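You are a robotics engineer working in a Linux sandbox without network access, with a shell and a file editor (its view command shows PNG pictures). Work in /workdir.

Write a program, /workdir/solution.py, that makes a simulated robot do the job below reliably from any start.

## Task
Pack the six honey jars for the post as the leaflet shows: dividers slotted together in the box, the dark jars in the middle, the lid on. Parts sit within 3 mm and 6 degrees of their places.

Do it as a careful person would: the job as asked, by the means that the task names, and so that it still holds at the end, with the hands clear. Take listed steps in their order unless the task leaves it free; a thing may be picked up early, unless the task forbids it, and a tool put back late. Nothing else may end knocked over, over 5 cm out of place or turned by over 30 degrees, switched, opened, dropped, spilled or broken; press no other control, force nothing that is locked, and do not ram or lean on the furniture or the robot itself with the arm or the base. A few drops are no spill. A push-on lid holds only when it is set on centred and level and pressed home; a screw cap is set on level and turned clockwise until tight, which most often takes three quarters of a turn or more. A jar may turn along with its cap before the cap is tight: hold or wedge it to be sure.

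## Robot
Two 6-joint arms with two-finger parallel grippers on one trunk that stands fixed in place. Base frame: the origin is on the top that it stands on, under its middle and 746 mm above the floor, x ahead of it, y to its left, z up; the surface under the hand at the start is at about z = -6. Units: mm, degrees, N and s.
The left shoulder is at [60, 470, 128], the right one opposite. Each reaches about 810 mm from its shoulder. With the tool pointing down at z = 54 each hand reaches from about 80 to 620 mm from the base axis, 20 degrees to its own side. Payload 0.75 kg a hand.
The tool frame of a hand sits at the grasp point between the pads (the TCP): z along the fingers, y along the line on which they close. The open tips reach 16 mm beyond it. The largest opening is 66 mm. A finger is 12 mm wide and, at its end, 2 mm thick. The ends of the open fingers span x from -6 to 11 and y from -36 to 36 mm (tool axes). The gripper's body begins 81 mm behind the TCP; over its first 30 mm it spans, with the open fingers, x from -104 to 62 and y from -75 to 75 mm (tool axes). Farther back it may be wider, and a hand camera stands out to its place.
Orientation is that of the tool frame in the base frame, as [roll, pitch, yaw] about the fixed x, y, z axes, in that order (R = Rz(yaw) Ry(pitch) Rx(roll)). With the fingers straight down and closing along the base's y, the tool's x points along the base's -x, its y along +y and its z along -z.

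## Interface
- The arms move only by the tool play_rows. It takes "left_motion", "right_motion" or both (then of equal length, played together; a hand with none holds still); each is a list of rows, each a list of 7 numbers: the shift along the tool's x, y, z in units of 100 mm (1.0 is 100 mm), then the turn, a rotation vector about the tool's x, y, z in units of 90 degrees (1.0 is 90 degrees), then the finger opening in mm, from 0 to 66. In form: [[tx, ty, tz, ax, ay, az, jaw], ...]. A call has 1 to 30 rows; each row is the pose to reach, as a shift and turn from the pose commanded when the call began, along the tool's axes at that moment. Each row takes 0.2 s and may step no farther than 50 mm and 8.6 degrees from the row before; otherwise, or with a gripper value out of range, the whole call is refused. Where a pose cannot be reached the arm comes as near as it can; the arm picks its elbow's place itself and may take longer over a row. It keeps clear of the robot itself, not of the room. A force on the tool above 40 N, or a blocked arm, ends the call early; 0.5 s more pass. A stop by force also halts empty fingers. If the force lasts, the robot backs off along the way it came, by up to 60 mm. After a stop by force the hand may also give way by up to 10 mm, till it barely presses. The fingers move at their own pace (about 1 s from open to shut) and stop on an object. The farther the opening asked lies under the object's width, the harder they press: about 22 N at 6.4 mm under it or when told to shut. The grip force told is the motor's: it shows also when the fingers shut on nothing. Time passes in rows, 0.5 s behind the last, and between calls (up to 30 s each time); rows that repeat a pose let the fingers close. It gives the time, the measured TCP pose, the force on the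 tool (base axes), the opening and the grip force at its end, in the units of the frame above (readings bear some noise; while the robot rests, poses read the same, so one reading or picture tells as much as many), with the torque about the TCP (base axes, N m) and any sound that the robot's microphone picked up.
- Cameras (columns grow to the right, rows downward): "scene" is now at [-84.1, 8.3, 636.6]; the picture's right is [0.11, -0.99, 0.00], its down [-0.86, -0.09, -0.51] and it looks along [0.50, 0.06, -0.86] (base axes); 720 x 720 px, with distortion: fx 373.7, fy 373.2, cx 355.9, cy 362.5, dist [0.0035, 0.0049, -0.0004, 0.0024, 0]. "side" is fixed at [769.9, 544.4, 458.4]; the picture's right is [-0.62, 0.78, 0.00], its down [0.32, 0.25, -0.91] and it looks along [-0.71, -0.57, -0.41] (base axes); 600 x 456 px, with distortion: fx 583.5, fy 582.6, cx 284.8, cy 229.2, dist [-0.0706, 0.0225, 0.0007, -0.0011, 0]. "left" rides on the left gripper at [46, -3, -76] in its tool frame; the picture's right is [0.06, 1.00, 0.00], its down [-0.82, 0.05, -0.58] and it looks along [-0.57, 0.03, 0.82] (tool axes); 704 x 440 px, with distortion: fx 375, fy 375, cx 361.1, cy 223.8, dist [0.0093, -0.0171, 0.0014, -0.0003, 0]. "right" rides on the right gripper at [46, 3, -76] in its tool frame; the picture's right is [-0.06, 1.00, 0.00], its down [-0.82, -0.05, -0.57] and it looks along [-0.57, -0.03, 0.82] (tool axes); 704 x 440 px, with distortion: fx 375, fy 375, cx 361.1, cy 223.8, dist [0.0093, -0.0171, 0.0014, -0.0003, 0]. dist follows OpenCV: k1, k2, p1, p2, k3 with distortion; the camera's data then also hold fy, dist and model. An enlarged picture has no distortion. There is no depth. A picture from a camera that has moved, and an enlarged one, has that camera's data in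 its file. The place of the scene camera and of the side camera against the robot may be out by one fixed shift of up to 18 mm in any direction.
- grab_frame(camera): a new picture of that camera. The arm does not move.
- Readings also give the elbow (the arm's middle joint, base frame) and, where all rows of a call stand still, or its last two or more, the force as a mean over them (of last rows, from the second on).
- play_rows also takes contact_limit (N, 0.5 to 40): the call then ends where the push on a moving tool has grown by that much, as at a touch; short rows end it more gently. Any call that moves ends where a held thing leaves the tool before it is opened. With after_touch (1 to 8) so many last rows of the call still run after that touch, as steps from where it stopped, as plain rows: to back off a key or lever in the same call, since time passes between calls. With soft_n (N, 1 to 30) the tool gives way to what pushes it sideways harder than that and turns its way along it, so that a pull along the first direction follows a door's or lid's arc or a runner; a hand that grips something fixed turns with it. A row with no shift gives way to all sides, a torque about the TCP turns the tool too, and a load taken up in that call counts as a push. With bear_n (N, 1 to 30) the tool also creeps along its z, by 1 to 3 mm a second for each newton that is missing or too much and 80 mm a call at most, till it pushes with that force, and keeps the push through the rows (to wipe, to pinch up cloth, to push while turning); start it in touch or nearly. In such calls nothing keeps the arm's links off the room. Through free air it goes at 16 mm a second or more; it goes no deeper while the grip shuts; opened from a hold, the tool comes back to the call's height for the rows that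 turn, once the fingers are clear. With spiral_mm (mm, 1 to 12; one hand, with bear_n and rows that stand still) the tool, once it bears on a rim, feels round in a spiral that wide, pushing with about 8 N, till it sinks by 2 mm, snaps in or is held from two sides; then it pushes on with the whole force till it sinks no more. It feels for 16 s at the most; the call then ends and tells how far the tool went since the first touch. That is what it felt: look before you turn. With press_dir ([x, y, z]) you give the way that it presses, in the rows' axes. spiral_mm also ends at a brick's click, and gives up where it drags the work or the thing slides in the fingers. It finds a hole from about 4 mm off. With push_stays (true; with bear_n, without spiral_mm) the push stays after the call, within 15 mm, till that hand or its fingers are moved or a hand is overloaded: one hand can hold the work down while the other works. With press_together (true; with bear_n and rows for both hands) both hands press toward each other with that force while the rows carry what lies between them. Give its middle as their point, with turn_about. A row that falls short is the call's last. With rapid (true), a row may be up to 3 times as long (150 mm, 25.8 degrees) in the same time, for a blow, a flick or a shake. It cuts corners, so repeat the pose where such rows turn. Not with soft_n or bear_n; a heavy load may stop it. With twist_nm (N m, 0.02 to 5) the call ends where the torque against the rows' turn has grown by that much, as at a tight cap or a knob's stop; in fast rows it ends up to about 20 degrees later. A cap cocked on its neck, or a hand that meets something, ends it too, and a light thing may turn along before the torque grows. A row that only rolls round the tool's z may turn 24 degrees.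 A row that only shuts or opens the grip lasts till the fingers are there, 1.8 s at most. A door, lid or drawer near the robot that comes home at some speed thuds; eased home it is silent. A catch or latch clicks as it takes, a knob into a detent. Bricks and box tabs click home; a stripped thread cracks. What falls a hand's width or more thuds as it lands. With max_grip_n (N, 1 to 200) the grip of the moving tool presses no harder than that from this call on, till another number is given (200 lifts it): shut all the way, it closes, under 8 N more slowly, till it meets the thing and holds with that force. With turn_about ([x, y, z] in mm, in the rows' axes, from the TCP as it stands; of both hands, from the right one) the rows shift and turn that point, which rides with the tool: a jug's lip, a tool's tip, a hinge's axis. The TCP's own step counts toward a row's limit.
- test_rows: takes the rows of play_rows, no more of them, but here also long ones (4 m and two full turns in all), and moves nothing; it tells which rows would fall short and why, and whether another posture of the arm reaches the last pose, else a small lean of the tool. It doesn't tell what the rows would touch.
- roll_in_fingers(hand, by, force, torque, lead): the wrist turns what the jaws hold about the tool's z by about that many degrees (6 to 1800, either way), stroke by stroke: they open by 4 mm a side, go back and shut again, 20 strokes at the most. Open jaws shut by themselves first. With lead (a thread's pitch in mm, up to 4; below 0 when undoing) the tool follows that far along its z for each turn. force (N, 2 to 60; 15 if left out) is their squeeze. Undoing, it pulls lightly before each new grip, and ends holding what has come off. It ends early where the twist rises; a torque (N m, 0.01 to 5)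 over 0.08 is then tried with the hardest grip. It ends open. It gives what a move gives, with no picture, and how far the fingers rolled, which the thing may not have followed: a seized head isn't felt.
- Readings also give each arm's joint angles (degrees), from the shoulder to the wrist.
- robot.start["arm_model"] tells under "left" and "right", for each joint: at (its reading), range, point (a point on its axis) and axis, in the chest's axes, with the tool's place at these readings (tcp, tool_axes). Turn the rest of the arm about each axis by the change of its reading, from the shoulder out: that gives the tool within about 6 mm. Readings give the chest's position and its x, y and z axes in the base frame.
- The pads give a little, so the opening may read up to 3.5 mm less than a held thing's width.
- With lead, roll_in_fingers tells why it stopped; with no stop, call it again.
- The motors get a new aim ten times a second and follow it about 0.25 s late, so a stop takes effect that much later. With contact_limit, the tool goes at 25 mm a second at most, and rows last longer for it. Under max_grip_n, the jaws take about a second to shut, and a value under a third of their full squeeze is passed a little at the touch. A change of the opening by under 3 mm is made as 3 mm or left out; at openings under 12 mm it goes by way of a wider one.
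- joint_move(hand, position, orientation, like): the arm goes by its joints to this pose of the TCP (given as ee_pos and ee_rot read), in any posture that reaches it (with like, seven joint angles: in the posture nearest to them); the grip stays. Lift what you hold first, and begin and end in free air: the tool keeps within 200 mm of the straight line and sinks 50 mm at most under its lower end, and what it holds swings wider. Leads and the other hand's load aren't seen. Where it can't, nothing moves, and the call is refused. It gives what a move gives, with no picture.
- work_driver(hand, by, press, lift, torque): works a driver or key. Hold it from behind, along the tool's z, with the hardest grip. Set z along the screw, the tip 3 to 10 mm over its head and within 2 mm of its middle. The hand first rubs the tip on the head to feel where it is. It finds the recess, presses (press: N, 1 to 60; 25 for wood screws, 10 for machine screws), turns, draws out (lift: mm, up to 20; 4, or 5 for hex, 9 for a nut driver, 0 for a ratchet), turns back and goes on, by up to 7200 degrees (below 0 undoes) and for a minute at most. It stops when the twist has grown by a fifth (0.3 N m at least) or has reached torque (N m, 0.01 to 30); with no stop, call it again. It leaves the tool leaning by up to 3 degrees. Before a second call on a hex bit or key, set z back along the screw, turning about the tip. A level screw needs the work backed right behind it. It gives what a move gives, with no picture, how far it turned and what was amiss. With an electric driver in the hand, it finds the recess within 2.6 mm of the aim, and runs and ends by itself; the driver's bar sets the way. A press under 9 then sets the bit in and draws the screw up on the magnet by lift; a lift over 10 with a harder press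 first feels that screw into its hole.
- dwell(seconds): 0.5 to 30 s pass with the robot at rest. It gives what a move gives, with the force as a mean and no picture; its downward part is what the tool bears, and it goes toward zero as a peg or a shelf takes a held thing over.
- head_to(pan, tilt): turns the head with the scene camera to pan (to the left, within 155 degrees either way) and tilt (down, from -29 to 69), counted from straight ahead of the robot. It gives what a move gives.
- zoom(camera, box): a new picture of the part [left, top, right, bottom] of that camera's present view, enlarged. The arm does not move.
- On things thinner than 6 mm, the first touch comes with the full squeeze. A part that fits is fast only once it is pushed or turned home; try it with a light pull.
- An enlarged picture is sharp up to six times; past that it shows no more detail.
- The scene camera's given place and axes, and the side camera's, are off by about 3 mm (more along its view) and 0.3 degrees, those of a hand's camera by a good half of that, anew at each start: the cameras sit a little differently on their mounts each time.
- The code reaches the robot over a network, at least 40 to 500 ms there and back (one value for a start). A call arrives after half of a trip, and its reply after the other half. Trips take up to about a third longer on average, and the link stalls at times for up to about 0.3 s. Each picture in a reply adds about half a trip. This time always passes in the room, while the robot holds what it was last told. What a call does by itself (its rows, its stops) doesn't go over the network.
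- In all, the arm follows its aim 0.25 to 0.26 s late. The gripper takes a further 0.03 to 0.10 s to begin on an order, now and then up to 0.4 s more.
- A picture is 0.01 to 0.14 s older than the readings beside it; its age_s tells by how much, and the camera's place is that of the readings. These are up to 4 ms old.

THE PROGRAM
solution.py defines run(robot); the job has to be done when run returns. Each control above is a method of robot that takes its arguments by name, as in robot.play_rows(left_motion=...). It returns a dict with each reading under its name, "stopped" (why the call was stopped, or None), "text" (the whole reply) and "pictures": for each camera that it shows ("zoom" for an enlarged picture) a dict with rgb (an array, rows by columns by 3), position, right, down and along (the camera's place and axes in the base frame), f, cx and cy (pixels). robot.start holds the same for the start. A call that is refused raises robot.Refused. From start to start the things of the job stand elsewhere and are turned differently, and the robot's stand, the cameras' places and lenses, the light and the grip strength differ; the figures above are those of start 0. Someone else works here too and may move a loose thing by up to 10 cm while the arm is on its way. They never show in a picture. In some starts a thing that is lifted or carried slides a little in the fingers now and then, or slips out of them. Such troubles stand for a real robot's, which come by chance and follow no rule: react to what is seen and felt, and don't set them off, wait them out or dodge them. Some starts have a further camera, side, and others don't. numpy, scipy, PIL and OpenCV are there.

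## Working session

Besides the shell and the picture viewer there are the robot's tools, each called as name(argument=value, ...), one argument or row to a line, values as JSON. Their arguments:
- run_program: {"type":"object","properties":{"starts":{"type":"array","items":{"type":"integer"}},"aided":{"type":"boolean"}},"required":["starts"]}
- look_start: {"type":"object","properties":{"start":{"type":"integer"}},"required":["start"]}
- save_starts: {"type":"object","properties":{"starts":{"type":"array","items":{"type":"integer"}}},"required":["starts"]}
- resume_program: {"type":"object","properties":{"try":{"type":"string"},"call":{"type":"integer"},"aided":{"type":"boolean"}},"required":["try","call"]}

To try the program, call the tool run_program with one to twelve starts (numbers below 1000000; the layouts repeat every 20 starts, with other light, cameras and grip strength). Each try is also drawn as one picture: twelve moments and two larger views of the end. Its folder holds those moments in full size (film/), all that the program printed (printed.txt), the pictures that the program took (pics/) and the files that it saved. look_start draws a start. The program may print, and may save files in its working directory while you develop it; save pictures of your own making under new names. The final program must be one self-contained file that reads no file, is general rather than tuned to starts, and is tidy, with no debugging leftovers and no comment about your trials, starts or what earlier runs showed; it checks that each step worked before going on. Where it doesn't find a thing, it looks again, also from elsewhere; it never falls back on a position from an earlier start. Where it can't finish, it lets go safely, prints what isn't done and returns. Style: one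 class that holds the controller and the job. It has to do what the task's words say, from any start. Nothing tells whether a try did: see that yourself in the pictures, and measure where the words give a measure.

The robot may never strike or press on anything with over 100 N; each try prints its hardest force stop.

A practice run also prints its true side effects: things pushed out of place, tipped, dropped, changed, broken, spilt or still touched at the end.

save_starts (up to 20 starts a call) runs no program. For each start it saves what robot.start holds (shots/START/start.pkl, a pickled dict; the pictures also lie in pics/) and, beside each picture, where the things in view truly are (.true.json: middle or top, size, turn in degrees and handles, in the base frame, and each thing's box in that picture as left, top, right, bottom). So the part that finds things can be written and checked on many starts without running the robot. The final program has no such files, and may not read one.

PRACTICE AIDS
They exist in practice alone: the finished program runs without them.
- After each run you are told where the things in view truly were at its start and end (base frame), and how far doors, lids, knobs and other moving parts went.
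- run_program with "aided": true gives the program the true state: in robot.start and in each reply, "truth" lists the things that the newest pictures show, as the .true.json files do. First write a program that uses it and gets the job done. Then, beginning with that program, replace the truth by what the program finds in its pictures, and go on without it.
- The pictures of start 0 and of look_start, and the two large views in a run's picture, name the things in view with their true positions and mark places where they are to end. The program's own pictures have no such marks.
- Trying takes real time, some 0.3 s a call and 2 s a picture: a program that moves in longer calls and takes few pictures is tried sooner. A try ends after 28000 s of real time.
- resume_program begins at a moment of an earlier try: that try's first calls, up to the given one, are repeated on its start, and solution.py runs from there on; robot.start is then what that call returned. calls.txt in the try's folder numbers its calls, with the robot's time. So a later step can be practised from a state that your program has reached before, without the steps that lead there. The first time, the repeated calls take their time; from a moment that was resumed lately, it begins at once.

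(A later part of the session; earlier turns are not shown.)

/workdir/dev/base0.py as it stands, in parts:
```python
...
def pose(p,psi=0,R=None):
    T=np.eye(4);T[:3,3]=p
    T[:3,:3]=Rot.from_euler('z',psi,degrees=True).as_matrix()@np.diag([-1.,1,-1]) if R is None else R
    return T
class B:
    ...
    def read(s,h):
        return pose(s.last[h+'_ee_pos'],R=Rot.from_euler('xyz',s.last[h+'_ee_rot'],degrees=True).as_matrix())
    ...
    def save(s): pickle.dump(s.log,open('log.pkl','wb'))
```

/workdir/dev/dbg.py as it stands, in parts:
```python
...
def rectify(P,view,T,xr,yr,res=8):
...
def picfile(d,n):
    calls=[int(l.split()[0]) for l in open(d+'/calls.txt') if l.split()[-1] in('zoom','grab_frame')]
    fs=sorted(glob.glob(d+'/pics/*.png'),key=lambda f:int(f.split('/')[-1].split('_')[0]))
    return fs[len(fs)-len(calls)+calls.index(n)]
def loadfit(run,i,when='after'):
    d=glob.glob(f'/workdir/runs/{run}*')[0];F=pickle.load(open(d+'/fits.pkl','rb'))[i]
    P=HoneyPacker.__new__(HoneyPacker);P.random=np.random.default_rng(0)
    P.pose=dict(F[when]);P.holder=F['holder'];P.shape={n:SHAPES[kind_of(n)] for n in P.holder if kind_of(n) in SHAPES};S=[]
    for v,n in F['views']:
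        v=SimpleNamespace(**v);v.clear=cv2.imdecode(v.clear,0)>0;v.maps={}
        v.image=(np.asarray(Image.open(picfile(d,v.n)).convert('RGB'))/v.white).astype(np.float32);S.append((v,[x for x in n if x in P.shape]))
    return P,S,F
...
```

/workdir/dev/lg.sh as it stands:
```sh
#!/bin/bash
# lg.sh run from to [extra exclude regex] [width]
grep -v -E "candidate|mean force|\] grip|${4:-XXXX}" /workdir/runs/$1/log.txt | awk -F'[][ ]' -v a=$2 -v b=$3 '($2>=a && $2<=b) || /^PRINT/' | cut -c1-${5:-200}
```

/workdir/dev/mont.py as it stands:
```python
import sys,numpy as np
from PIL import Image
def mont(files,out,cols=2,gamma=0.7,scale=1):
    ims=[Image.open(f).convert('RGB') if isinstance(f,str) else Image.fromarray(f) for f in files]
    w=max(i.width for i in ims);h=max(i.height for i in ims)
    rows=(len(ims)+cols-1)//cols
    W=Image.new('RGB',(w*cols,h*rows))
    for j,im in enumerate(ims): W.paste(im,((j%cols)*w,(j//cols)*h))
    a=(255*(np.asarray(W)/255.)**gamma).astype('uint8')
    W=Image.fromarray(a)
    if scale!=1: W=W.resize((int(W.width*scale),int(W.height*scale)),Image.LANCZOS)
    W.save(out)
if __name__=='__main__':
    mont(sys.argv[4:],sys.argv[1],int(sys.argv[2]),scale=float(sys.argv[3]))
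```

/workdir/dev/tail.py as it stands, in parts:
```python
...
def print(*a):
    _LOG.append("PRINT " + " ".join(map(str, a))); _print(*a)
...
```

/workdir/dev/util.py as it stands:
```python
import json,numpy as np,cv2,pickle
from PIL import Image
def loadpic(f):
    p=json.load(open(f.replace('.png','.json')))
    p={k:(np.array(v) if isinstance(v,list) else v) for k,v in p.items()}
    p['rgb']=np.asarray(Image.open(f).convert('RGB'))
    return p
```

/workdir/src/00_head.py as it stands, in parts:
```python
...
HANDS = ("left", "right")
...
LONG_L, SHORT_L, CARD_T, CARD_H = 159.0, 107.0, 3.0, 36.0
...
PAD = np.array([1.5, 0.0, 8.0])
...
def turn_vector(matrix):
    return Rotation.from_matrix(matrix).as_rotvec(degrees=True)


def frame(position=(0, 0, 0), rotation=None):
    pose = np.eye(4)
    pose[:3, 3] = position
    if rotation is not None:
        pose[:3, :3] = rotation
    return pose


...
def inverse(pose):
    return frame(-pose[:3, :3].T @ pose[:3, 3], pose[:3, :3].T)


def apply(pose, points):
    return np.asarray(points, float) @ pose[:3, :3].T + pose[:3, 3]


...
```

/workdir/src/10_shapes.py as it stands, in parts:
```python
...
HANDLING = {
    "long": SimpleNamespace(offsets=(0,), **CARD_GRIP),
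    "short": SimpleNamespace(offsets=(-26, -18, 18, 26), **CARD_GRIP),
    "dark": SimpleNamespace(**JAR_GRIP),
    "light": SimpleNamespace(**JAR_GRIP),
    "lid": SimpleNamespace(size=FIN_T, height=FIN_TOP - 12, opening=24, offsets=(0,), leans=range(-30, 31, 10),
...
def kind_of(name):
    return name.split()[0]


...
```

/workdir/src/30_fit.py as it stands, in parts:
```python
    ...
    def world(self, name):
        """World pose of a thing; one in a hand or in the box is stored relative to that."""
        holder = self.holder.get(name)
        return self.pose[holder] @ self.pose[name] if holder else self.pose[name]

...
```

View /workdir/pics/m1.png

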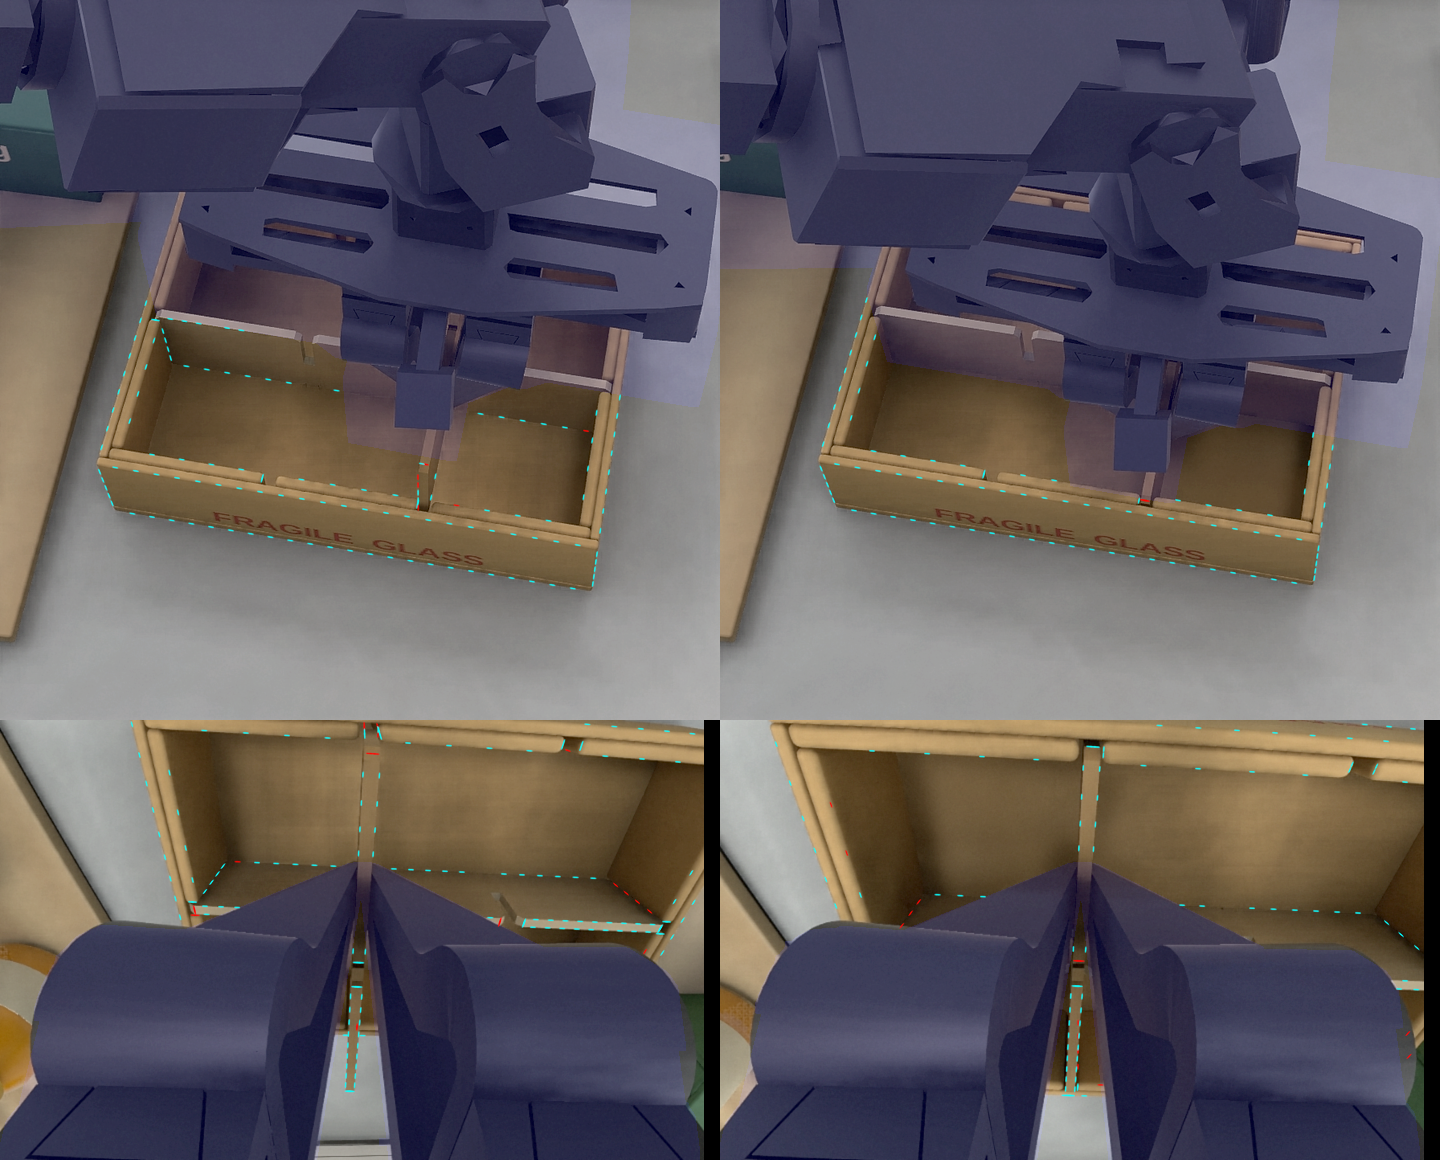

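```bash
cd /workdir && cat > dev/t11.py <<'E'
import sys; sys.argv=sys.argv[:1]+sys.argv[1:]
exec(open('/workdir/dev/dbg.py').read().split("if __name__")[0])
kinds=sys.argv[1].split(',')
for run in sys.argv[2:]:
    F=pickle.load(open(f'/workdir/runs/{run}/fits.pkl','rb'));cur=None;line=''
    for i,f in enumerate(F):
        held=[n for n,h in f['holder'].items() if h in HANDS and n in f['free'] and n!='fingers']
        if not held or kind_of(held[0]) not in kinds: continue
        n=held[0]
        if n!=cur:
            if line: print(line)
            cur=n;ref=f['before'][n];line=f"{run[4:]} {n[:2]}{n[-1]} #{i} x{ref[0,3]:.0f} "
        a=f['after'][n];h=HANDLING[kind_of(n)].height
        p=apply(inverse(ref),PAD);d=apply(a,p)-PAD;r=turn_vector(a[:3,:3]@ref[:3,:3].T)
        line+=f"({d[0]:.1f},{d[2]:.1f},{r[1]:.1f}) "
    print(line)
E
python3 dev/t11.py long,short 011_start{1,3,4,5,8,9,10,11,12,13} | cut -c1-220
```

```text
start1 lor #14 x2 (-0.1,3.0,0.3) (-0.1,3.0,0.3) (-0.1,3.0,0.3) (-0.2,3.2,-0.3) 
start1 sh1 #30 x-11 (-0.4,0.8,1.5) (-0.3,0.7,1.6) (-0.2,0.5,1.6) (-0.1,0.3,1.8) 
start1 sh2 #47 x20 (-0.3,-0.1,-0.3) (-0.2,-0.3,-0.1) (-0.2,-0.4,0.1) (-0.2,-0.2,-0.2) (-0.1,-0.4,0.0) (-0.1,-0.5,0.0) 
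start3 lor #13 x1 (-0.1,0.1,-0.1) (-0.0,-0.1,0.0) (0.1,-0.2,0.2) (0.1,-0.3,0.1) 
start3 sh1 #29 x20 (-0.2,-0.1,-0.2) (-0.2,-0.0,-0.2) (-0.2,-0.1,-0.2) (-0.1,-0.5,-0.0) 
start3 sh2 #46 x-16 (0.2,-0.8,-2.0) (0.3,-0.5,0.2) (0.3,-0.6,0.4) (0.5,-0.9,0.6) 
start4 lor #14 x2 (-0.0,-0.1,0.1) (-0.1,-0.0,0.0) (0.0,-0.2,0.1) (0.0,3.6,0.3) 
start4 sh1 #30 x-16 (-0.0,-0.5,0.0) (0.5,-1.2,0.5) (1.6,-2.6,0.9) (2.3,-2.8,-0.8) (2.5,-3.1,-1.5) (3.2,-4.6,0.1) (3.2,-4.9,0.2) (3.3,-5.0,0.3) (4.3,-6.6,0.3) (4.5,-6.8,0.6) (4.7,-7.2,0.7) (4.3,-9.4,0.6) (2.9,-3.4,-9.7) (
start5 lor #13 x1 (0.0,0.2,-0.0) (0.1,0.1,0.1) (0.1,0.1,0.1) (0.1,0.2,-0.1) 
start5 sh1 #29 x-16 (-0.3,0.5,-0.1) (-0.1,0.2,0.0) (-0.4,0.5,-0.0) (1.6,-1.7,-1.8) (1.6,-1.7,-2.5) 
start5 sh2 #47 x-15 (-0.3,0.2,-0.1) (-0.1,-0.0,0.1) (-0.0,-0.1,0.1) (0.2,-0.4,0.4) 
start8 lor #13 x2 (-0.2,-0.0,-0.1) (-0.2,0.1,-0.0) (-0.2,-0.0,0.1) (-0.1,-0.1,-0.1) 
start8 sh1 #29 x18 (0.1,-0.2,0.1) (0.1,-0.3,0.2) (0.1,-0.1,0.0) (-0.1,0.1,-0.2) 
start8 sh2 #46 x-17 (-0.3,-0.4,0.1) (-0.4,-0.1,-0.1) (-0.5,-0.1,-0.1) (-0.2,-0.6,0.1) 
start9 lor #13 x2 (0.1,-0.4,0.3) (0.1,-0.4,0.3) (0.1,-0.4,0.2) (0.1,-0.5,-0.3) 
start9 sh1 #29 x-17 (0.6,-0.6,0.4) (0.6,-0.7,0.5) (2.3,-2.7,1.2) (2.1,-2.4,0.6) (3.0,-3.3,0.8) (3.1,-3.4,1.3) (3.6,-4.4,3.0) (3.6,-4.5,3.0) (3.8,-5.1,1.2) (3.7,-5.0,0.5) (3.8,-5.2,-0.9) (3.7,-5.0,-1.2) (3.6,-4.7,-1.7) (3
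start9 sh2 #70 x-16 (-0.1,-0.2,0.2) (-0.1,-0.2,0.2) (-0.1,-0.1,0.1) (-0.0,-0.3,0.3) 
start10 lor #13 x1 (-0.1,0.1,0.0) (-0.1,-0.0,0.1) (-0.1,-0.1,0.2) (-0.1,0.1,0.4) 
start10 sh1 #29 x20 (-0.1,-0.1,-0.6) (-0.1,0.1,-0.3) (-0.1,0.1,-0.2) (0.2,-0.4,-0.1) 
start10 sh2 #46 x20 (-0.2,0.8,-2.1) (-0.2,0.8,-2.1) (-0.2,0.8,-2.1) (-0.1,0.6,-2.1) 
start11 lor #13 x2 (-0.6,-0.2,-0.1) (-0.6,-0.2,-0.1) (-0.5,-0.2,-0.1) (-0.5,-0.4,-0.4) 
start11 sh1 #29 x19 (-0.1,-0.1,-0.0) (-0.1,-0.0,-0.0) (-0.1,-0.1,0.0) (-0.2,-0.0,-0.3) 
start11 sh2 #46 x20 (0.0,0.1,-0.2) (-0.1,0.3,-0.4) (0.0,0.1,-0.1) (1.0,-0.4,-1.3) 
start12 lor #14 x0 (0.4,-0.2,0.1) (0.4,-0.1,0.0) (0.4,-0.0,-0.1) (0.5,-0.3,0.2) 
start12 sh1 #32 x19 (0.0,0.3,-0.5) (0.1,0.0,-0.3) (0.1,0.1,-0.4) (0.3,-0.2,-0.2) 
start12 sh2 #49 x19 (1.2,0.2,-3.0) (0.2,0.8,-2.3) (0.1,0.9,-2.4) (0.3,0.6,-2.3) 
start13 lor #14 x1 (-0.4,-0.3,0.0) (-0.4,-0.3,-0.0) (-0.3,-0.2,-0.0) (-0.3,-0.4,-0.0) 
start13 sh1 #30 x-17 (-0.0,-0.2,0.1) (0.0,-0.3,0.2) (-0.0,-0.3,0.1) (0.1,-0.4,0.1) 
start13 sh2 #47 x-17 (0.0,0.3,-0.1) (0.1,0.2,-0.0) (0.1,0.1,0.0) (0.3,-0.0,-0.2) 
```

```bash
cd /workdir && cat > dev/t12.py <<'E'
exec(open('/workdir/dev/dbg.py').read().split("if __name__")[0])
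ims=[]
for spec in sys.argv[1:]:
    run,i0,*js=spec.split(':')
    P0,S0,F0=loadfit(run,int(i0),'before')
    n=[n for n,h in P0.holder.items() if h in HANDS][0];ref=P0.pose[n]
    for j in js:
        P,S,F=loadfit(run,int(j));P.pose[n]=ref
        L=LONG_L if 'long' in n else SHORT_L
        im=rectify(P,S[0][0],P.world(n)@frame(Z*CARD_H),(-85,85),(-4,4),8);cv2.putText(im,f'{run[9:]} #{j}',(2,40),0,.5,(255,255,255));ims.append(im)
Image.fromarray(np.vstack(ims)).save('/workdir/pics/m1.png')
E
python3 dev/t12.py 011_start4:30:30:31:32:33 011_start9:29:29:30:31 011_start5:29:31:32 011_start13:30:30:32 011_start3:29:29:31 011_start3:13:13:15
```

```text
(no output)
```

View /workdir/pics/m1.png

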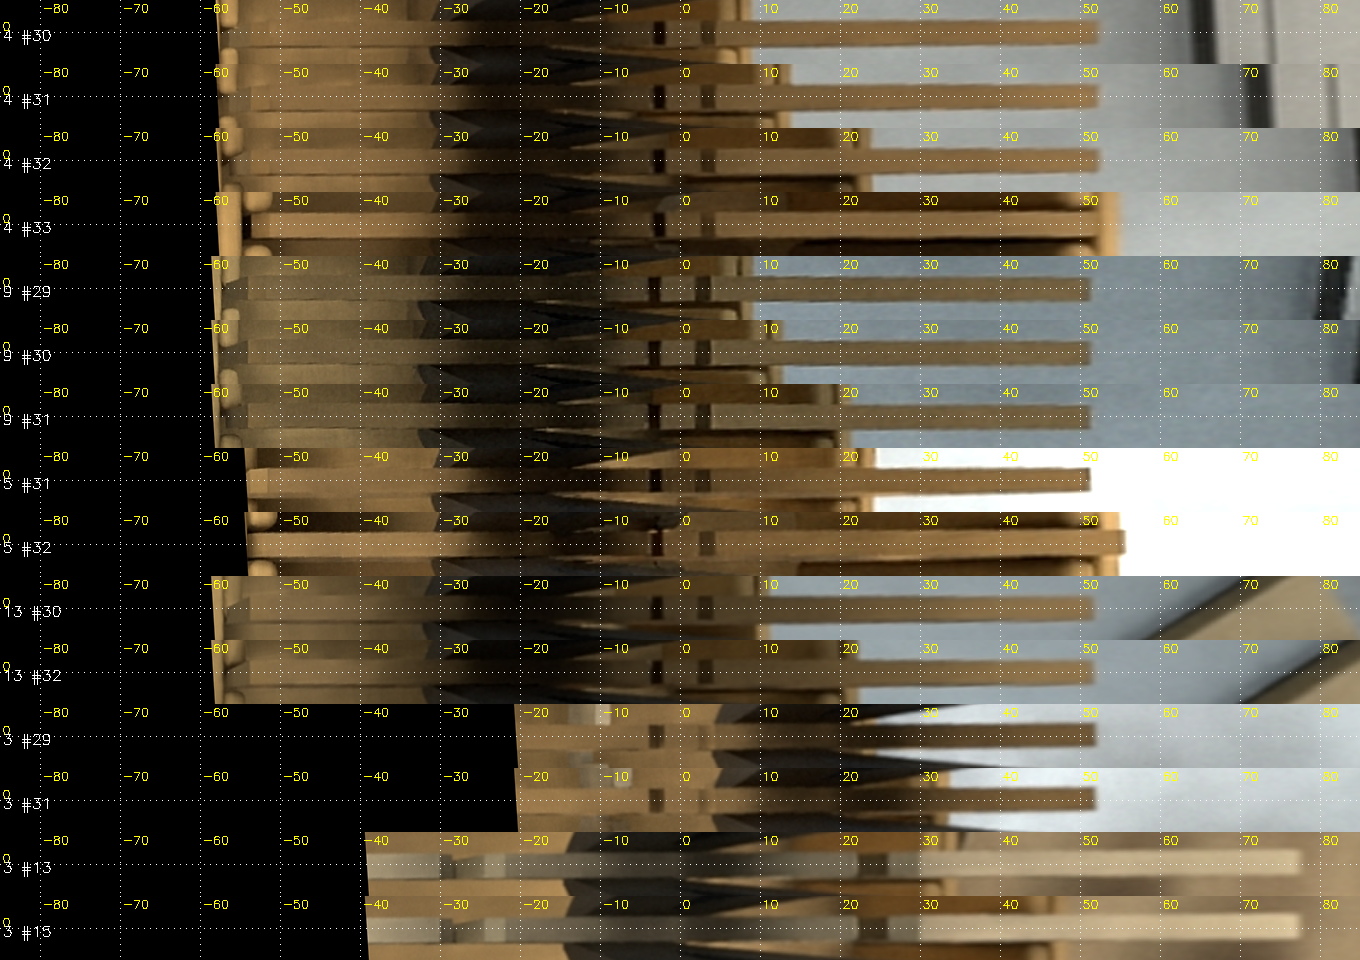

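```bash
cd /workdir && cat > dev/t13.py <<'E'
import sys,re,json,glob,numpy as np
for run in sys.argv[1:]:
    s=int(run.split('start')[1])%20
    T={}
    for f in glob.glob(f'/workdir/shots/{s}/pics/*.true.json'):
        d=json.load(open(f)); d=d if isinstance(d,list) else d.get('things',d)
        for t in d: T[(t['name'],*t['centre'])]=t
    L=[(int(m[1]),eval(m[2])) for m in re.finditer(r'\[(\d+)\] truth (.*)',open(f'/workdir/runs/{run}/log.txt').read())]
    out=[]
    for n,t in L:
        c=[k for k in T if k[0]==t[0]]
        if not c: continue
        d=min(c,key=lambda k:np.linalg.norm(np.array(k[1:4])-t[1:4]));e=np.array(t[1:4])-d[1:4]
        box=[k for k in T if 'gift box' in k[0]][0]
        if np.linalg.norm(e[:2])>6 and abs(e[2])<11 and ('gift box' in t[0] or np.linalg.norm(np.array(t[1:3])-box[1:3])>75): out.append((n,t[0],e.tolist()))
    print(run,out[:4])
E
python3 dev/t13.py 010_start{0,2,7} 011_start{1,3,4,5,8,9,10,11,12,13}; dev/lg.sh 011_start3 303 312 "joints|fit#|settle" 150;  dev/lg.sh 011_start12 128 135 "joints|fit#|settle" 150; sed -n 300,310p runs/011_start3/calls.txt
```

```text
010_start0 []
010_start2 []
010_start7 []
011_start1 []
011_start3 []
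011_start4 [(75, 'honey gift box', [4.0, 5.0, 0.0]), (100, 'honey gift box', [8.0, 2.0, 0.0]), (104, 'honey gift box', [8.0, 0.0, 0.0]), (108, 'honey gift box', [9.0, 0.0, 0.0])]
011_start5 []
011_start8 []
011_start9 [(77, 'honey gift box', [4.0, 6.0, 0.0]), (124, 'honey gift box', [6.0, 6.0, 0.0]), (128, 'honey gift box', [8.0, 7.0, 0.0]), (132, 'honey gift box', [10.0, 7.0, 0.0])]
011_start10 [(222, 'honey gift box', [-2.0, 6.0, 0.0])]
011_start11 []
011_start12 []
011_start13 []
[308] !! stopped in row 7 (right hand): the held thing left the tool; the commanded pose is now the measured one {'stopped in row 7 (right hand)': 'th
PRINT Setback: the right hand was stopped: stopped in row 7 (right hand): the held thing left the tool; the commanded pose is now the measured one
[311] truth ('light honey jar', 327.0, -130.0, 19.0, 59.0, 104)
PRINT Setback: the light jar 4 is not to be seen
PRINT Setback: the light jar 4 is not to be seen
PRINT Not done: light jar 4, lid on top
[132] !! stopped in row 4 (right hand): the held thing left the tool; the commanded pose is now the measured one {'stopped in row 4 (right hand)': 'th
PRINT Setback: the right hand was stopped: stopped in row 4 (right hand): the held thing left the tool; the commanded pose is now the measured one
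[135] truth ('dark honey jar', 363.0, -274.0, 32.0, 102.0, 0)
PRINT The jars are packed and the lid is on.
300 378.6 s zoom
301 383.2 s play_rows
302 383.4 s grab_frame
303 385.4 s play_rows
304 385.6 s grab_frame
305 388.1 s play_rows
306 390.1 s play_rows
307 392.0 s play_rows
308 394.6 s play_rows
309 396.5 s play_rows
310 399.4 s play_rows
```

```bash
cd /workdir && python3 dev/t11.py dark,light,lid 011_start{1,3,5,9,10,11,12,13} | awk '{ s=$0; n=gsub(/\(-?([2-9]|[1-9][0-9])\.|,-?([2-9]|[1-9][0-9])\./,"&",s); if(n>0) print }' | cut -c1-170
```

```text
start1 da1 #70 x2 (-0.2,6.2,0.3) (-0.2,6.3,0.4) (-0.3,6.4,0.6) (-0.3,6.5,-0.3) (-0.2,6.5,-0.7) 
start1 li1 #101 x1 (0.4,3.0,0.5) (0.4,3.1,0.7) (0.3,3.2,0.6) (0.4,3.2,0.1) (0.4,3.2,0.4) 
start1 li2 #118 x1 (0.0,4.4,0.7) (0.0,4.6,0.7) (0.1,4.5,0.5) (0.2,4.1,0.7) (0.0,4.4,0.7) 
start1 li4 #155 x1 (-0.4,1.8,0.1) (-0.4,1.8,0.1) (-0.5,1.9,-0.0) (-0.4,1.9,0.2) (-0.4,2.0,0.1) 
start1 lip #180 x13 (0.5,-0.3,-0.0) (0.4,-0.3,-0.0) (0.3,-0.2,-0.0) (0.2,-0.2,-0.0) (0.2,-0.2,-0.0) (1.1,4.5,-0.1) (0.9,4.6,-0.1) (0.9,4.6,-0.1) (0.7,4.6,-0.1) (0.7,4.6,-
start3 li1 #98 x2 (-0.2,8.7,0.1) (-0.2,8.5,-0.2) (-0.2,8.5,-0.1) (-0.1,8.5,-0.0) (-0.2,8.7,-0.0) 
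start3 li3 #133 x1 (-0.1,1.1,0.3) (-0.2,5.9,0.4) (-0.2,6.0,0.4) (-0.2,6.0,0.2) (-0.2,6.1,0.3) 
start5 li3 #134 x2 (0.5,4.1,-0.1) (0.5,3.9,0.0) (0.5,3.9,0.1) (0.5,4.0,-0.0) (0.5,4.0,-0.2) 
start10 li3 #133 x-0 (-0.1,2.6,0.5) (-0.2,2.6,0.6) (-0.2,2.7,0.6) (-0.2,2.8,0.0) (-0.1,2.8,-0.4) 
start11 lip #177 x1 (-0.2,4.7,0.3) (-0.2,4.7,0.3) (-0.2,4.7,0.3) (-0.2,4.7,0.3) (-0.2,4.7,0.1) 
```

```bash
cd /workdir && grep -E "^\[(150|151|152) " runs/011_start8/log.txt | grep -v -E "truth|in box" | cut -c1-130 | tail -32; grep -E "^\[(313|314) " runs/011_start3/log.txt | grep candidate | cut -c1-130 | head; python3 - <<'E'
exec(open('/workdir/dev/dbg.py').read().split("if __name__")[0])
a=np.asarray(Image.open(picfile('/workdir/runs/011_start8',148)).convert('RGB'))[230:470,300:600]
b=np.asarray(Image.open(picfile('/workdir/runs/011_start3',311)).convert('RGB'))[230:470,300:600]
Image.fromarray(cv2.resize(np.hstack([a,b]),None,fx=2.2,fy=2.2,interpolation=cv2.INTER_CUBIC)).save('pics/m1.png')
E
```

```text
[150 183] fit#75 s:bo=0.97/167 box[ 0. -0.1 -0. 0. -0. -0. ]
[150 183] fit#76 s:daja1=0.93/75 dark jar 1[-0.5 -1.9 -1. -0.7 -0.8 -0. ]
[150 183] fit#77 s:daja1=0.84/70 dark jar 1[-1.3 -0.6 -0. -0. -0. -0. ]
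[150 183] ===== dark jar 2
[150 183] candidate dark [336. 356. 10.36] 0 0.49
[150 183] candidate dark [268. 44. 10.36] 0 0.37
[150 183] candidate dark [300. 360. 10.36] 0 0.34
[150 183] candidate dark [264. 360. 10.36] 0 0.30
[150 183] candidate dark [ 444. -240. 10.36] 0 0.28
[150 183] candidate dark [220. 360. 10.36] 0 0.27
[150 183] candidate dark [564. 168. 10.36] 0 0.26
[150 183] candidate dark [320. 120. 10.36] 0 0.23
[151 183] fit#78 s:dalo0=0.07/7 dark loose 0[-1.9 2.9 0.4 -0. -0. 0. ]
[151 183] fit#79 s:dalo0=0.04/4 dark loose 0[ 0.1 5. 3.1 -0. -0. 0. ]
[151 183] candidate dark [340. 340. 27.36] 80 0.57
[151 183] candidate dark [344. 188. 27.36] 280 0.56
[151 183] candidate dark [ 452. -228. 27.36] 280 0.49
[151 183] candidate dark [304. 340. 27.36] 80 0.43
[151 183] candidate dark [336. 48. 27.36] 180 0.40
[151 183] candidate dark [232. 60. 27.36] 180 0.40
[151 183] candidate dark [300. 180. 27.36] 260 0.39
[151 183] candidate dark [204. 344. 27.36] 180 0.39
[152 183] fit#80 s:dalo0=0.11/9 dark loose 0[ 1.1 4.7 0.8 1.1 -0.1 -0. ]
[152 183] fit#81 s:dalo0=0.21/20 dark loose 0[ 1.7 -3.8 -1.8 9.6 0.3 0. ]
[152 183] candidate light [ 372. -136. 10.36] 0 0.81
[152 183] candidate light [ 364. -216. 10.36] 0 0.79
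[152 183] candidate light [ 280. -208. 10.36] 0 0.79
[152 183] candidate light [ 452. -140. 10.36] 0 0.56
[313 400] candidate light [164. -44. 7.23] 0 0.09
[313 400] candidate light [180. 68. 7.23] 0 0.09
[313 400] candidate light [132. 80. 24.23] 300 0.37
[313 400] candidate light [404. 144. 24.23] 40 0.32
[313 400] candidate light [176. 96. 24.23] 300 0.32
[313 400] candidate light [172. -76. 24.23] 60 0.24
[313 400] candidate light [420. 192. 24.23] 40 0.21
[313 400] candidate light [144. -44. 24.23] 0 0.19
[313 400] candidate light [104. 36. 24.23] 20 0.18
[313 400] candidate light [216. 52. 24.23] 120 0.16Traceback (most recent call last):
  File "<stdin>", line 2, in <module>
  File "<string>", line 53, in picfile
ValueError: 148 is not in list
```

View /workdir/pics/m1.png

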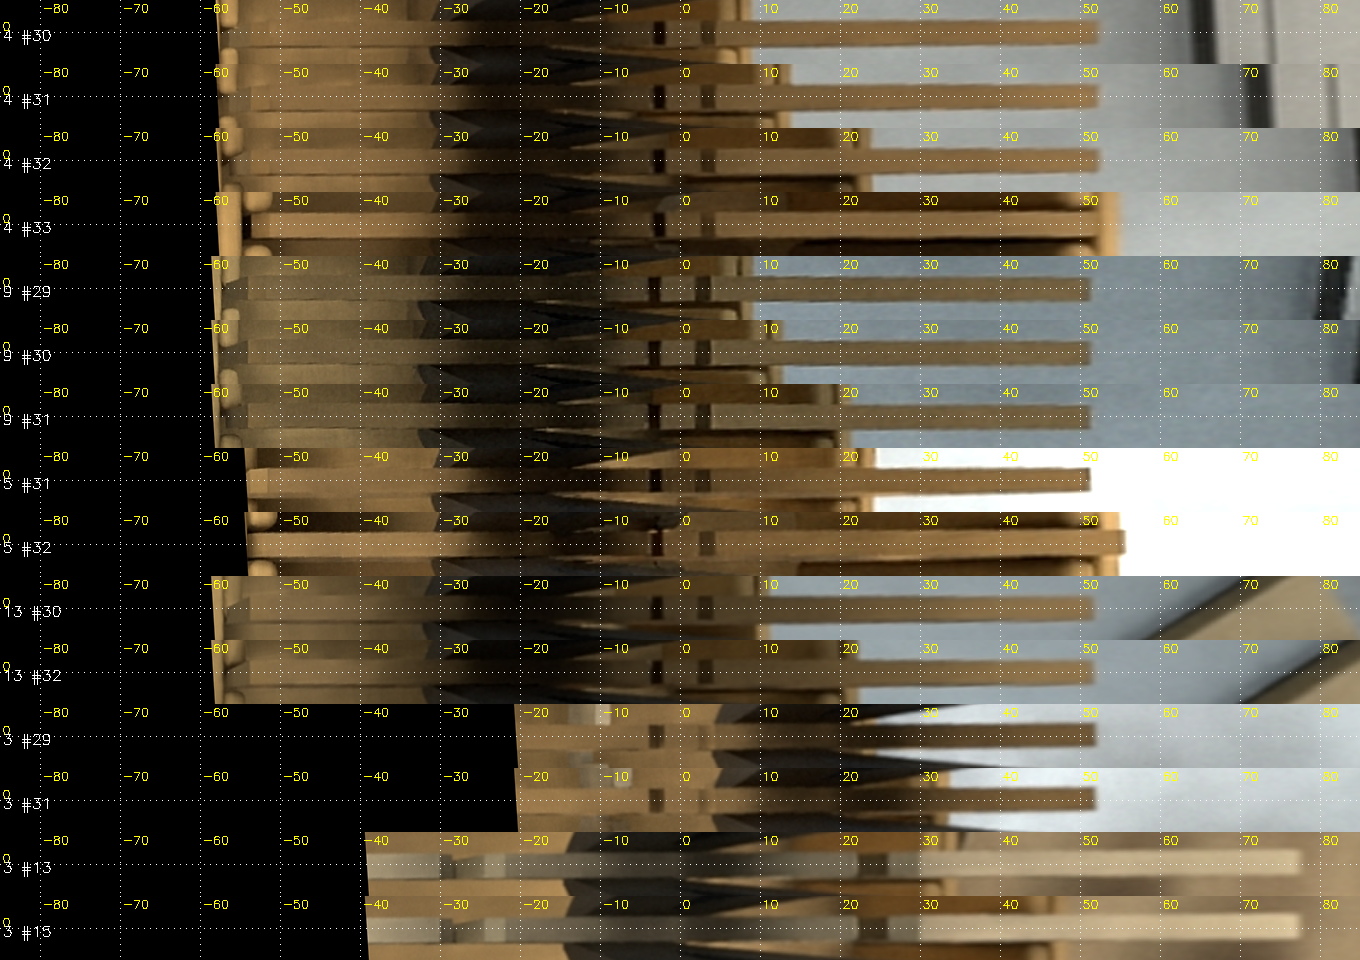

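```bash
cd /workdir && python3 - <<'E'
exec(open('/workdir/dev/dbg.py').read().split("if __name__")[0])
a=np.asarray(Image.open(picfile('/workdir/runs/011_start8',149)).convert('RGB'))[210:450,100:560]
b=np.asarray(Image.open(picfile('/workdir/runs/011_start3',311)).convert('RGB'))[210:450,340:540]
Image.fromarray(cv2.resize(np.hstack([a,b]),None,fx=2,fy=2,interpolation=cv2.INTER_CUBIC)).save('pics/m2.png')
E
```

```text
Traceback (most recent call last):
  File "<stdin>", line 3, in <module>
  File "<string>", line 53, in picfile
ValueError: 311 is not in list
```

View /workdir/pics/m2.png

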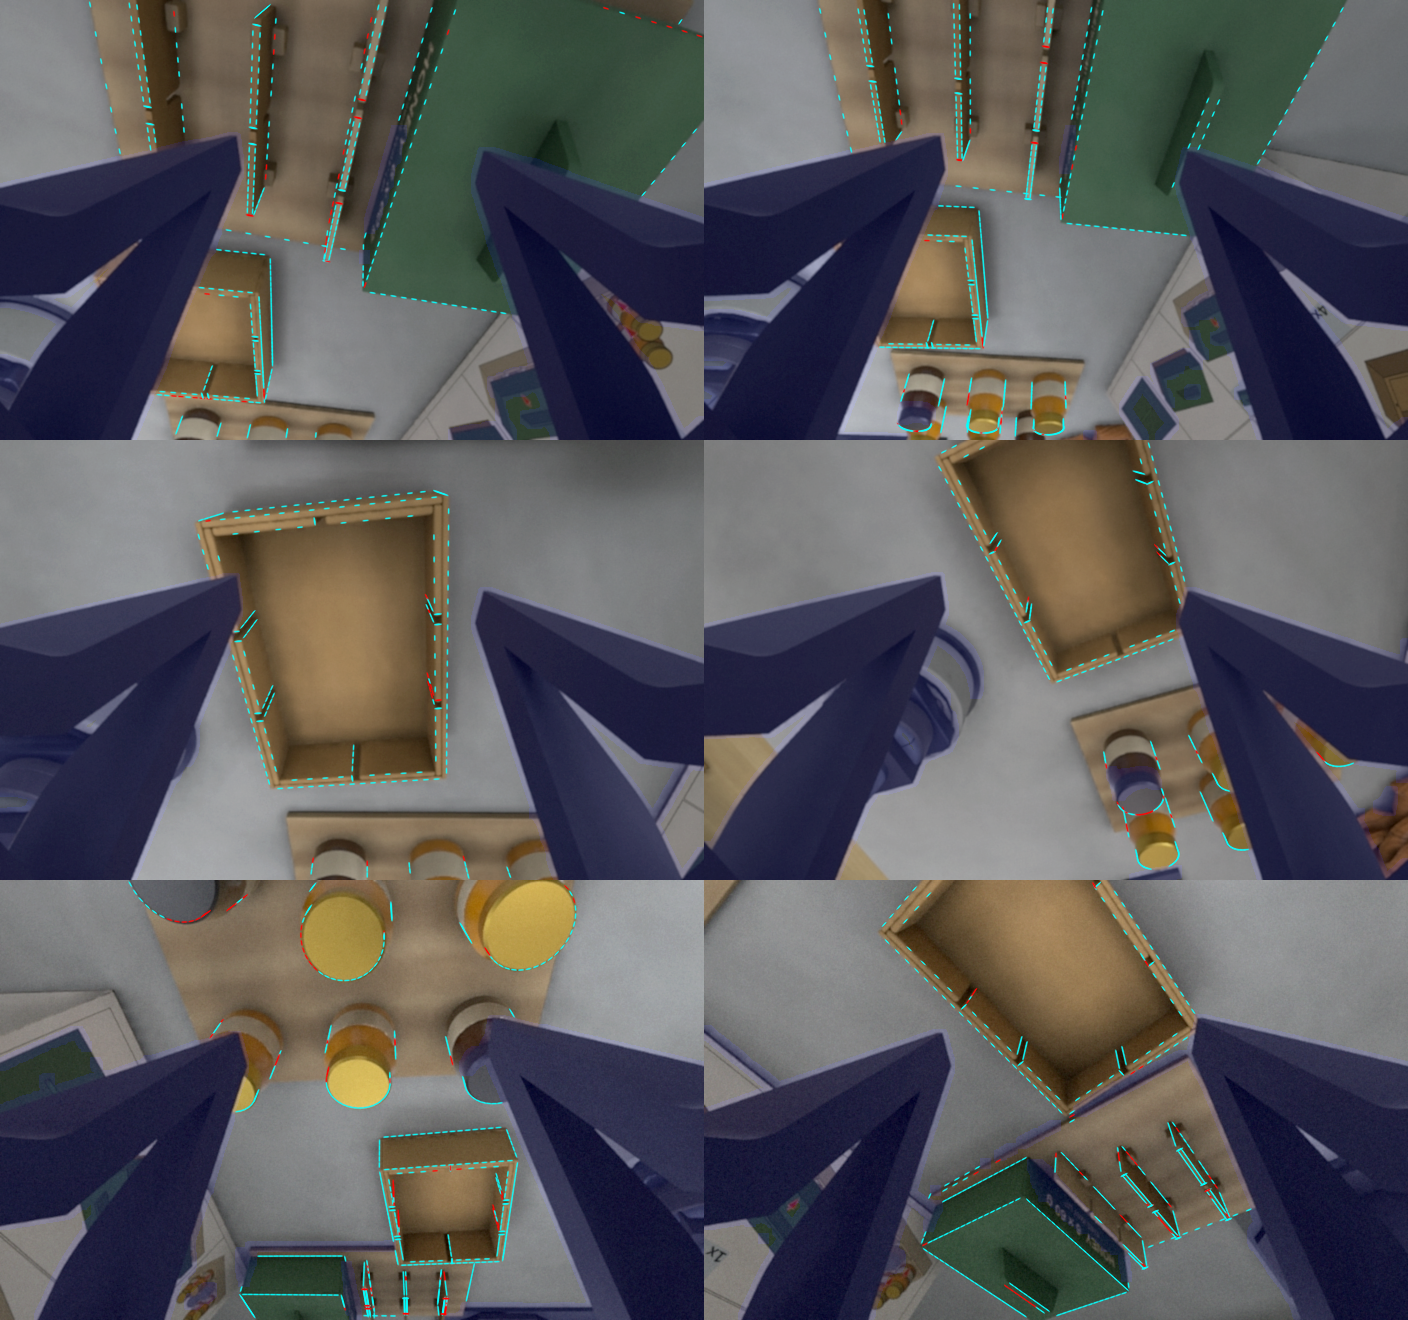

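```bash
cd /workdir && rm pics/*.png; tail -8 runs/011_start3/calls.txt; python3 - <<'E'
exec(open('/workdir/dev/dbg.py').read().split("if __name__")[0])
a=np.asarray(Image.open(picfile('/workdir/runs/011_start8',149)).convert('RGB'))[210:450,100:560]
b=np.asarray(Image.open(picfile('/workdir/runs/011_start3',312)).convert('RGB'))[210:450,340:540]
Image.fromarray(cv2.resize(np.hstack([a,b]),None,fx=2,fy=2,interpolation=cv2.INTER_CUBIC)).save('pics/m2.png')
E
```

```text
310 399.4 s play_rows
311 400.2 s joint_move
312 400.4 s grab_frame
313 400.6 s zoom
314 401.7 s zoom
315 402.1 s grab_frame
316 402.5 s zoom
317 403.6 s zoom
```

View /workdir/pics/m2.png

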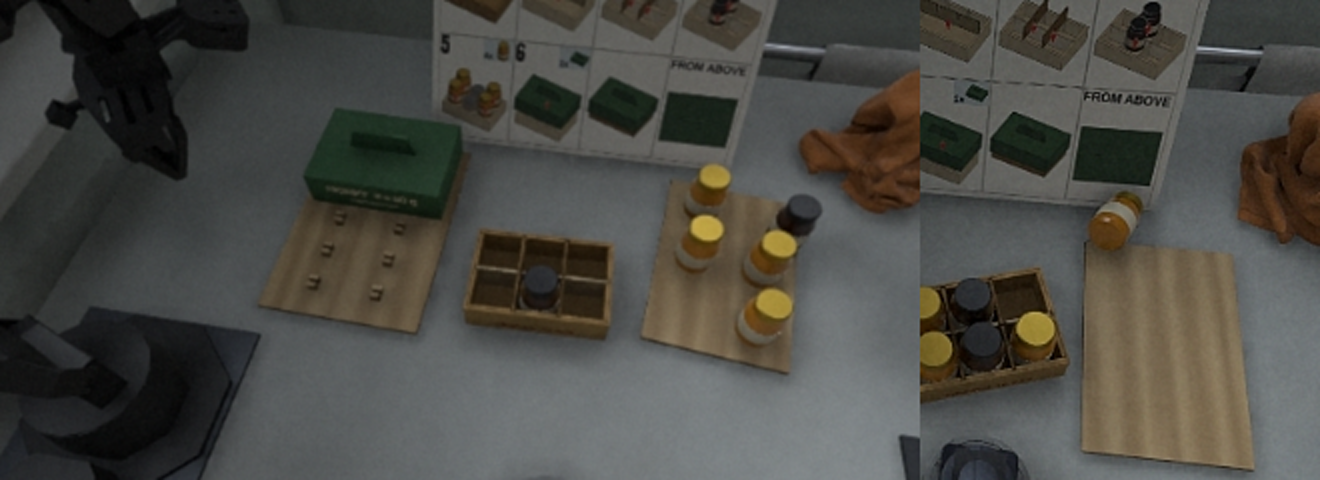

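```bash
cd /workdir && python3 - <<'E'
import json,glob,numpy as np
np.set_printoptions(precision=0,suppress=True)
for s in range(20):
    T={}
    for f in glob.glob(f'shots/{s}/pics/*.true.json'):
        d=json.load(open(f)); d=d if isinstance(d,list) else d.get('things',d)
        for t in d: T[t['name']]=t
    if s==0: print({k:{a:b for a,b in v.items() if a not in('name','box')} for k,v in T.items() if 'jar' not in k and 'card' not in k})
    a=np.array(T['divider board']['centre'][:2]);b=np.array(T['jar board']['centre'][:2]);m=(a+b)/2;y=(a-b)/np.linalg.norm(a-b);x=np.array([y[1],-y[0]])
    rel=lambda n:np.array([(np.array(T[n]['centre'][:2])-m)@x,(np.array(T[n]['centre'][:2])-m)@y])
    L=T['honey pack leaflet']
    oth=[(k,T[k]['centre'][:2]) for k in T if not any(w in k for w in('honey','divider','board','lid'))]
    print(s,m,round(np.degrees(np.arctan2(x[1],x[0]))),round(np.linalg.norm(a-b)),'yaws',T['divider board'].get('yaw'),T['jar board'].get('yaw'),'leaf',rel('honey pack leaflet'),L.get('yaw'),'box',rel('honey gift box'),oth)
E
```

```text
{'honey gift box': {'centre': [169.0, 65.0, 14.0], 'size': [167.0, 115.0, 40.0], 'yaw': 94.0, 'tilt': 0, 'foot_top_z': [-6.0, 34.0]}, 'green box lid': {'centre': [352.0, 276.0, 40.0], 'size': [177.0, 125.0, 77.0], 'yaw': -91.0, 'tilt': 0, 'foot_top_z': [2.0, 79.0]}, 'honey pack leaflet': {'centre': [518.0, 30.0, 127.0], 'size': [420.0, 193.0, 265.0], 'yaw': -93.0, 'tilt': 0, 'foot_top_z': [-6.0, 259.0]}, 'divider board': {'centre': [269.0, 277.0, 4.0], 'size': [200.0, 290.0, 20.0], 'yaw': -91.0, 'tilt': 0, 'foot_top_z': [-6.0, 14.0]}, 'small orange t-shirt': {'centre': [464.0, -401.0, 28.0], 'corners': [[359.0, -366.0, -4.0], [457.0, -494.0, 1.0], [567.0, -416.0, 1.0], [464.0, -281.0, 5.0]], 'top_z': 111.0, 'own_corners':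 [[454.0, -444.0, -5.0], [437.0, -393.0, -4.0], [461.0, -285.0, -5.0], [519.0, -444.0, -5.0]], 'lies_open': 0.18, 'neck': [466.0, -371.0, 50.0]}}
0 [252.  52.] -4 452 yaws -91.0 -91.0 leaf [266.  -2.] -93.0 box [-84.   7.] [('small orange t-shirt', [464.0, -401.0])]
1 [276. -26.] 0 448 yaws -91.0 -84.0 leaf [274.  19.] -93.0 box [-12.  -6.] [('small orange t-shirt', [499.0, -470.0])]
2 [262.  14.] 5 443 yaws -92.0 -79.0 leaf [273.   6.] -87.0 box [-31. -23.] [('small orange t-shirt', [527.0, -391.0])]
3 [179.  32.] 1 434 yaws -94.0 -89.0 leaf [273.  -6.] -89.0 box [-11. -21.] [('small orange t-shirt', [435.0, -377.0])]
4 [284.  46.] -1 421 yaws -94.0 -85.0 leaf [258.   7.] -93.0 box [-51.   5.] [('small orange t-shirt', [499.0, -399.0])]
5 [214.   8.] 1 483 yaws -83.0 -85.0 leaf [276.  26.] -89.0 box [-2.  7.] [('small orange t-shirt', [467.0, -405.0])]
6 [236.  27.] 2 440 yaws -93.0 -96.0 leaf [263. -37.] -91.0 box [-64.  13.] [('small orange t-shirt', [472.0, -395.0])]
7 [310. -26.] 2 467 yaws -83.0 -88.0 leaf [260. -14.] -90.0 box [-14. -32.] [('small orange t-shirt', [538.0, -449.0])]
8 [349.  49.] 1 454 yaws -91.0 -96.0 leaf [259. -26.] -89.0 box [-67.  -3.] [('small orange t-shirt', [583.0, -400.0])]
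9 [212.   0.] 1 468 yaws -93.0 -90.0 leaf [266. -17.] -93.0 box [-79.  14.] [('small orange t-shirt', [428.0, -417.0])]
10 [285.  12.] -4 441 yaws -95.0 -83.0 leaf [273.  16.] -95.0 box [-46.   2.] [('small orange t-shirt', [490.0, -418.0])]
11 [280.  64.] 6 452 yaws -77.0 -73.0 leaf [269. -23.] -87.0 box [-27.  -3.] [('small orange t-shirt', [543.0, -337.0])]
12 [270.  26.] -1 468 yaws -89.0 -92.0 leaf [263.   3.] -91.0 box [-50.   3.] [('small orange t-shirt', [498.0, -401.0])]
13 [258.  28.] 0 507 yaws -82.0 -96.0 leaf [267. -10.] -94.0 box [-42. -39.] [('small orange t-shirt', [468.0, -411.0])]
14 [282.  -4.] 3 478 yaws -89.0 -93.0 leaf [278. 117.] -89.0 box [-49.   6.] [('small orange t-shirt', [545.0, -429.0])]Traceback (most recent call last):
  File "<stdin>", line 9, in <module>
KeyError: 'divider board'
```

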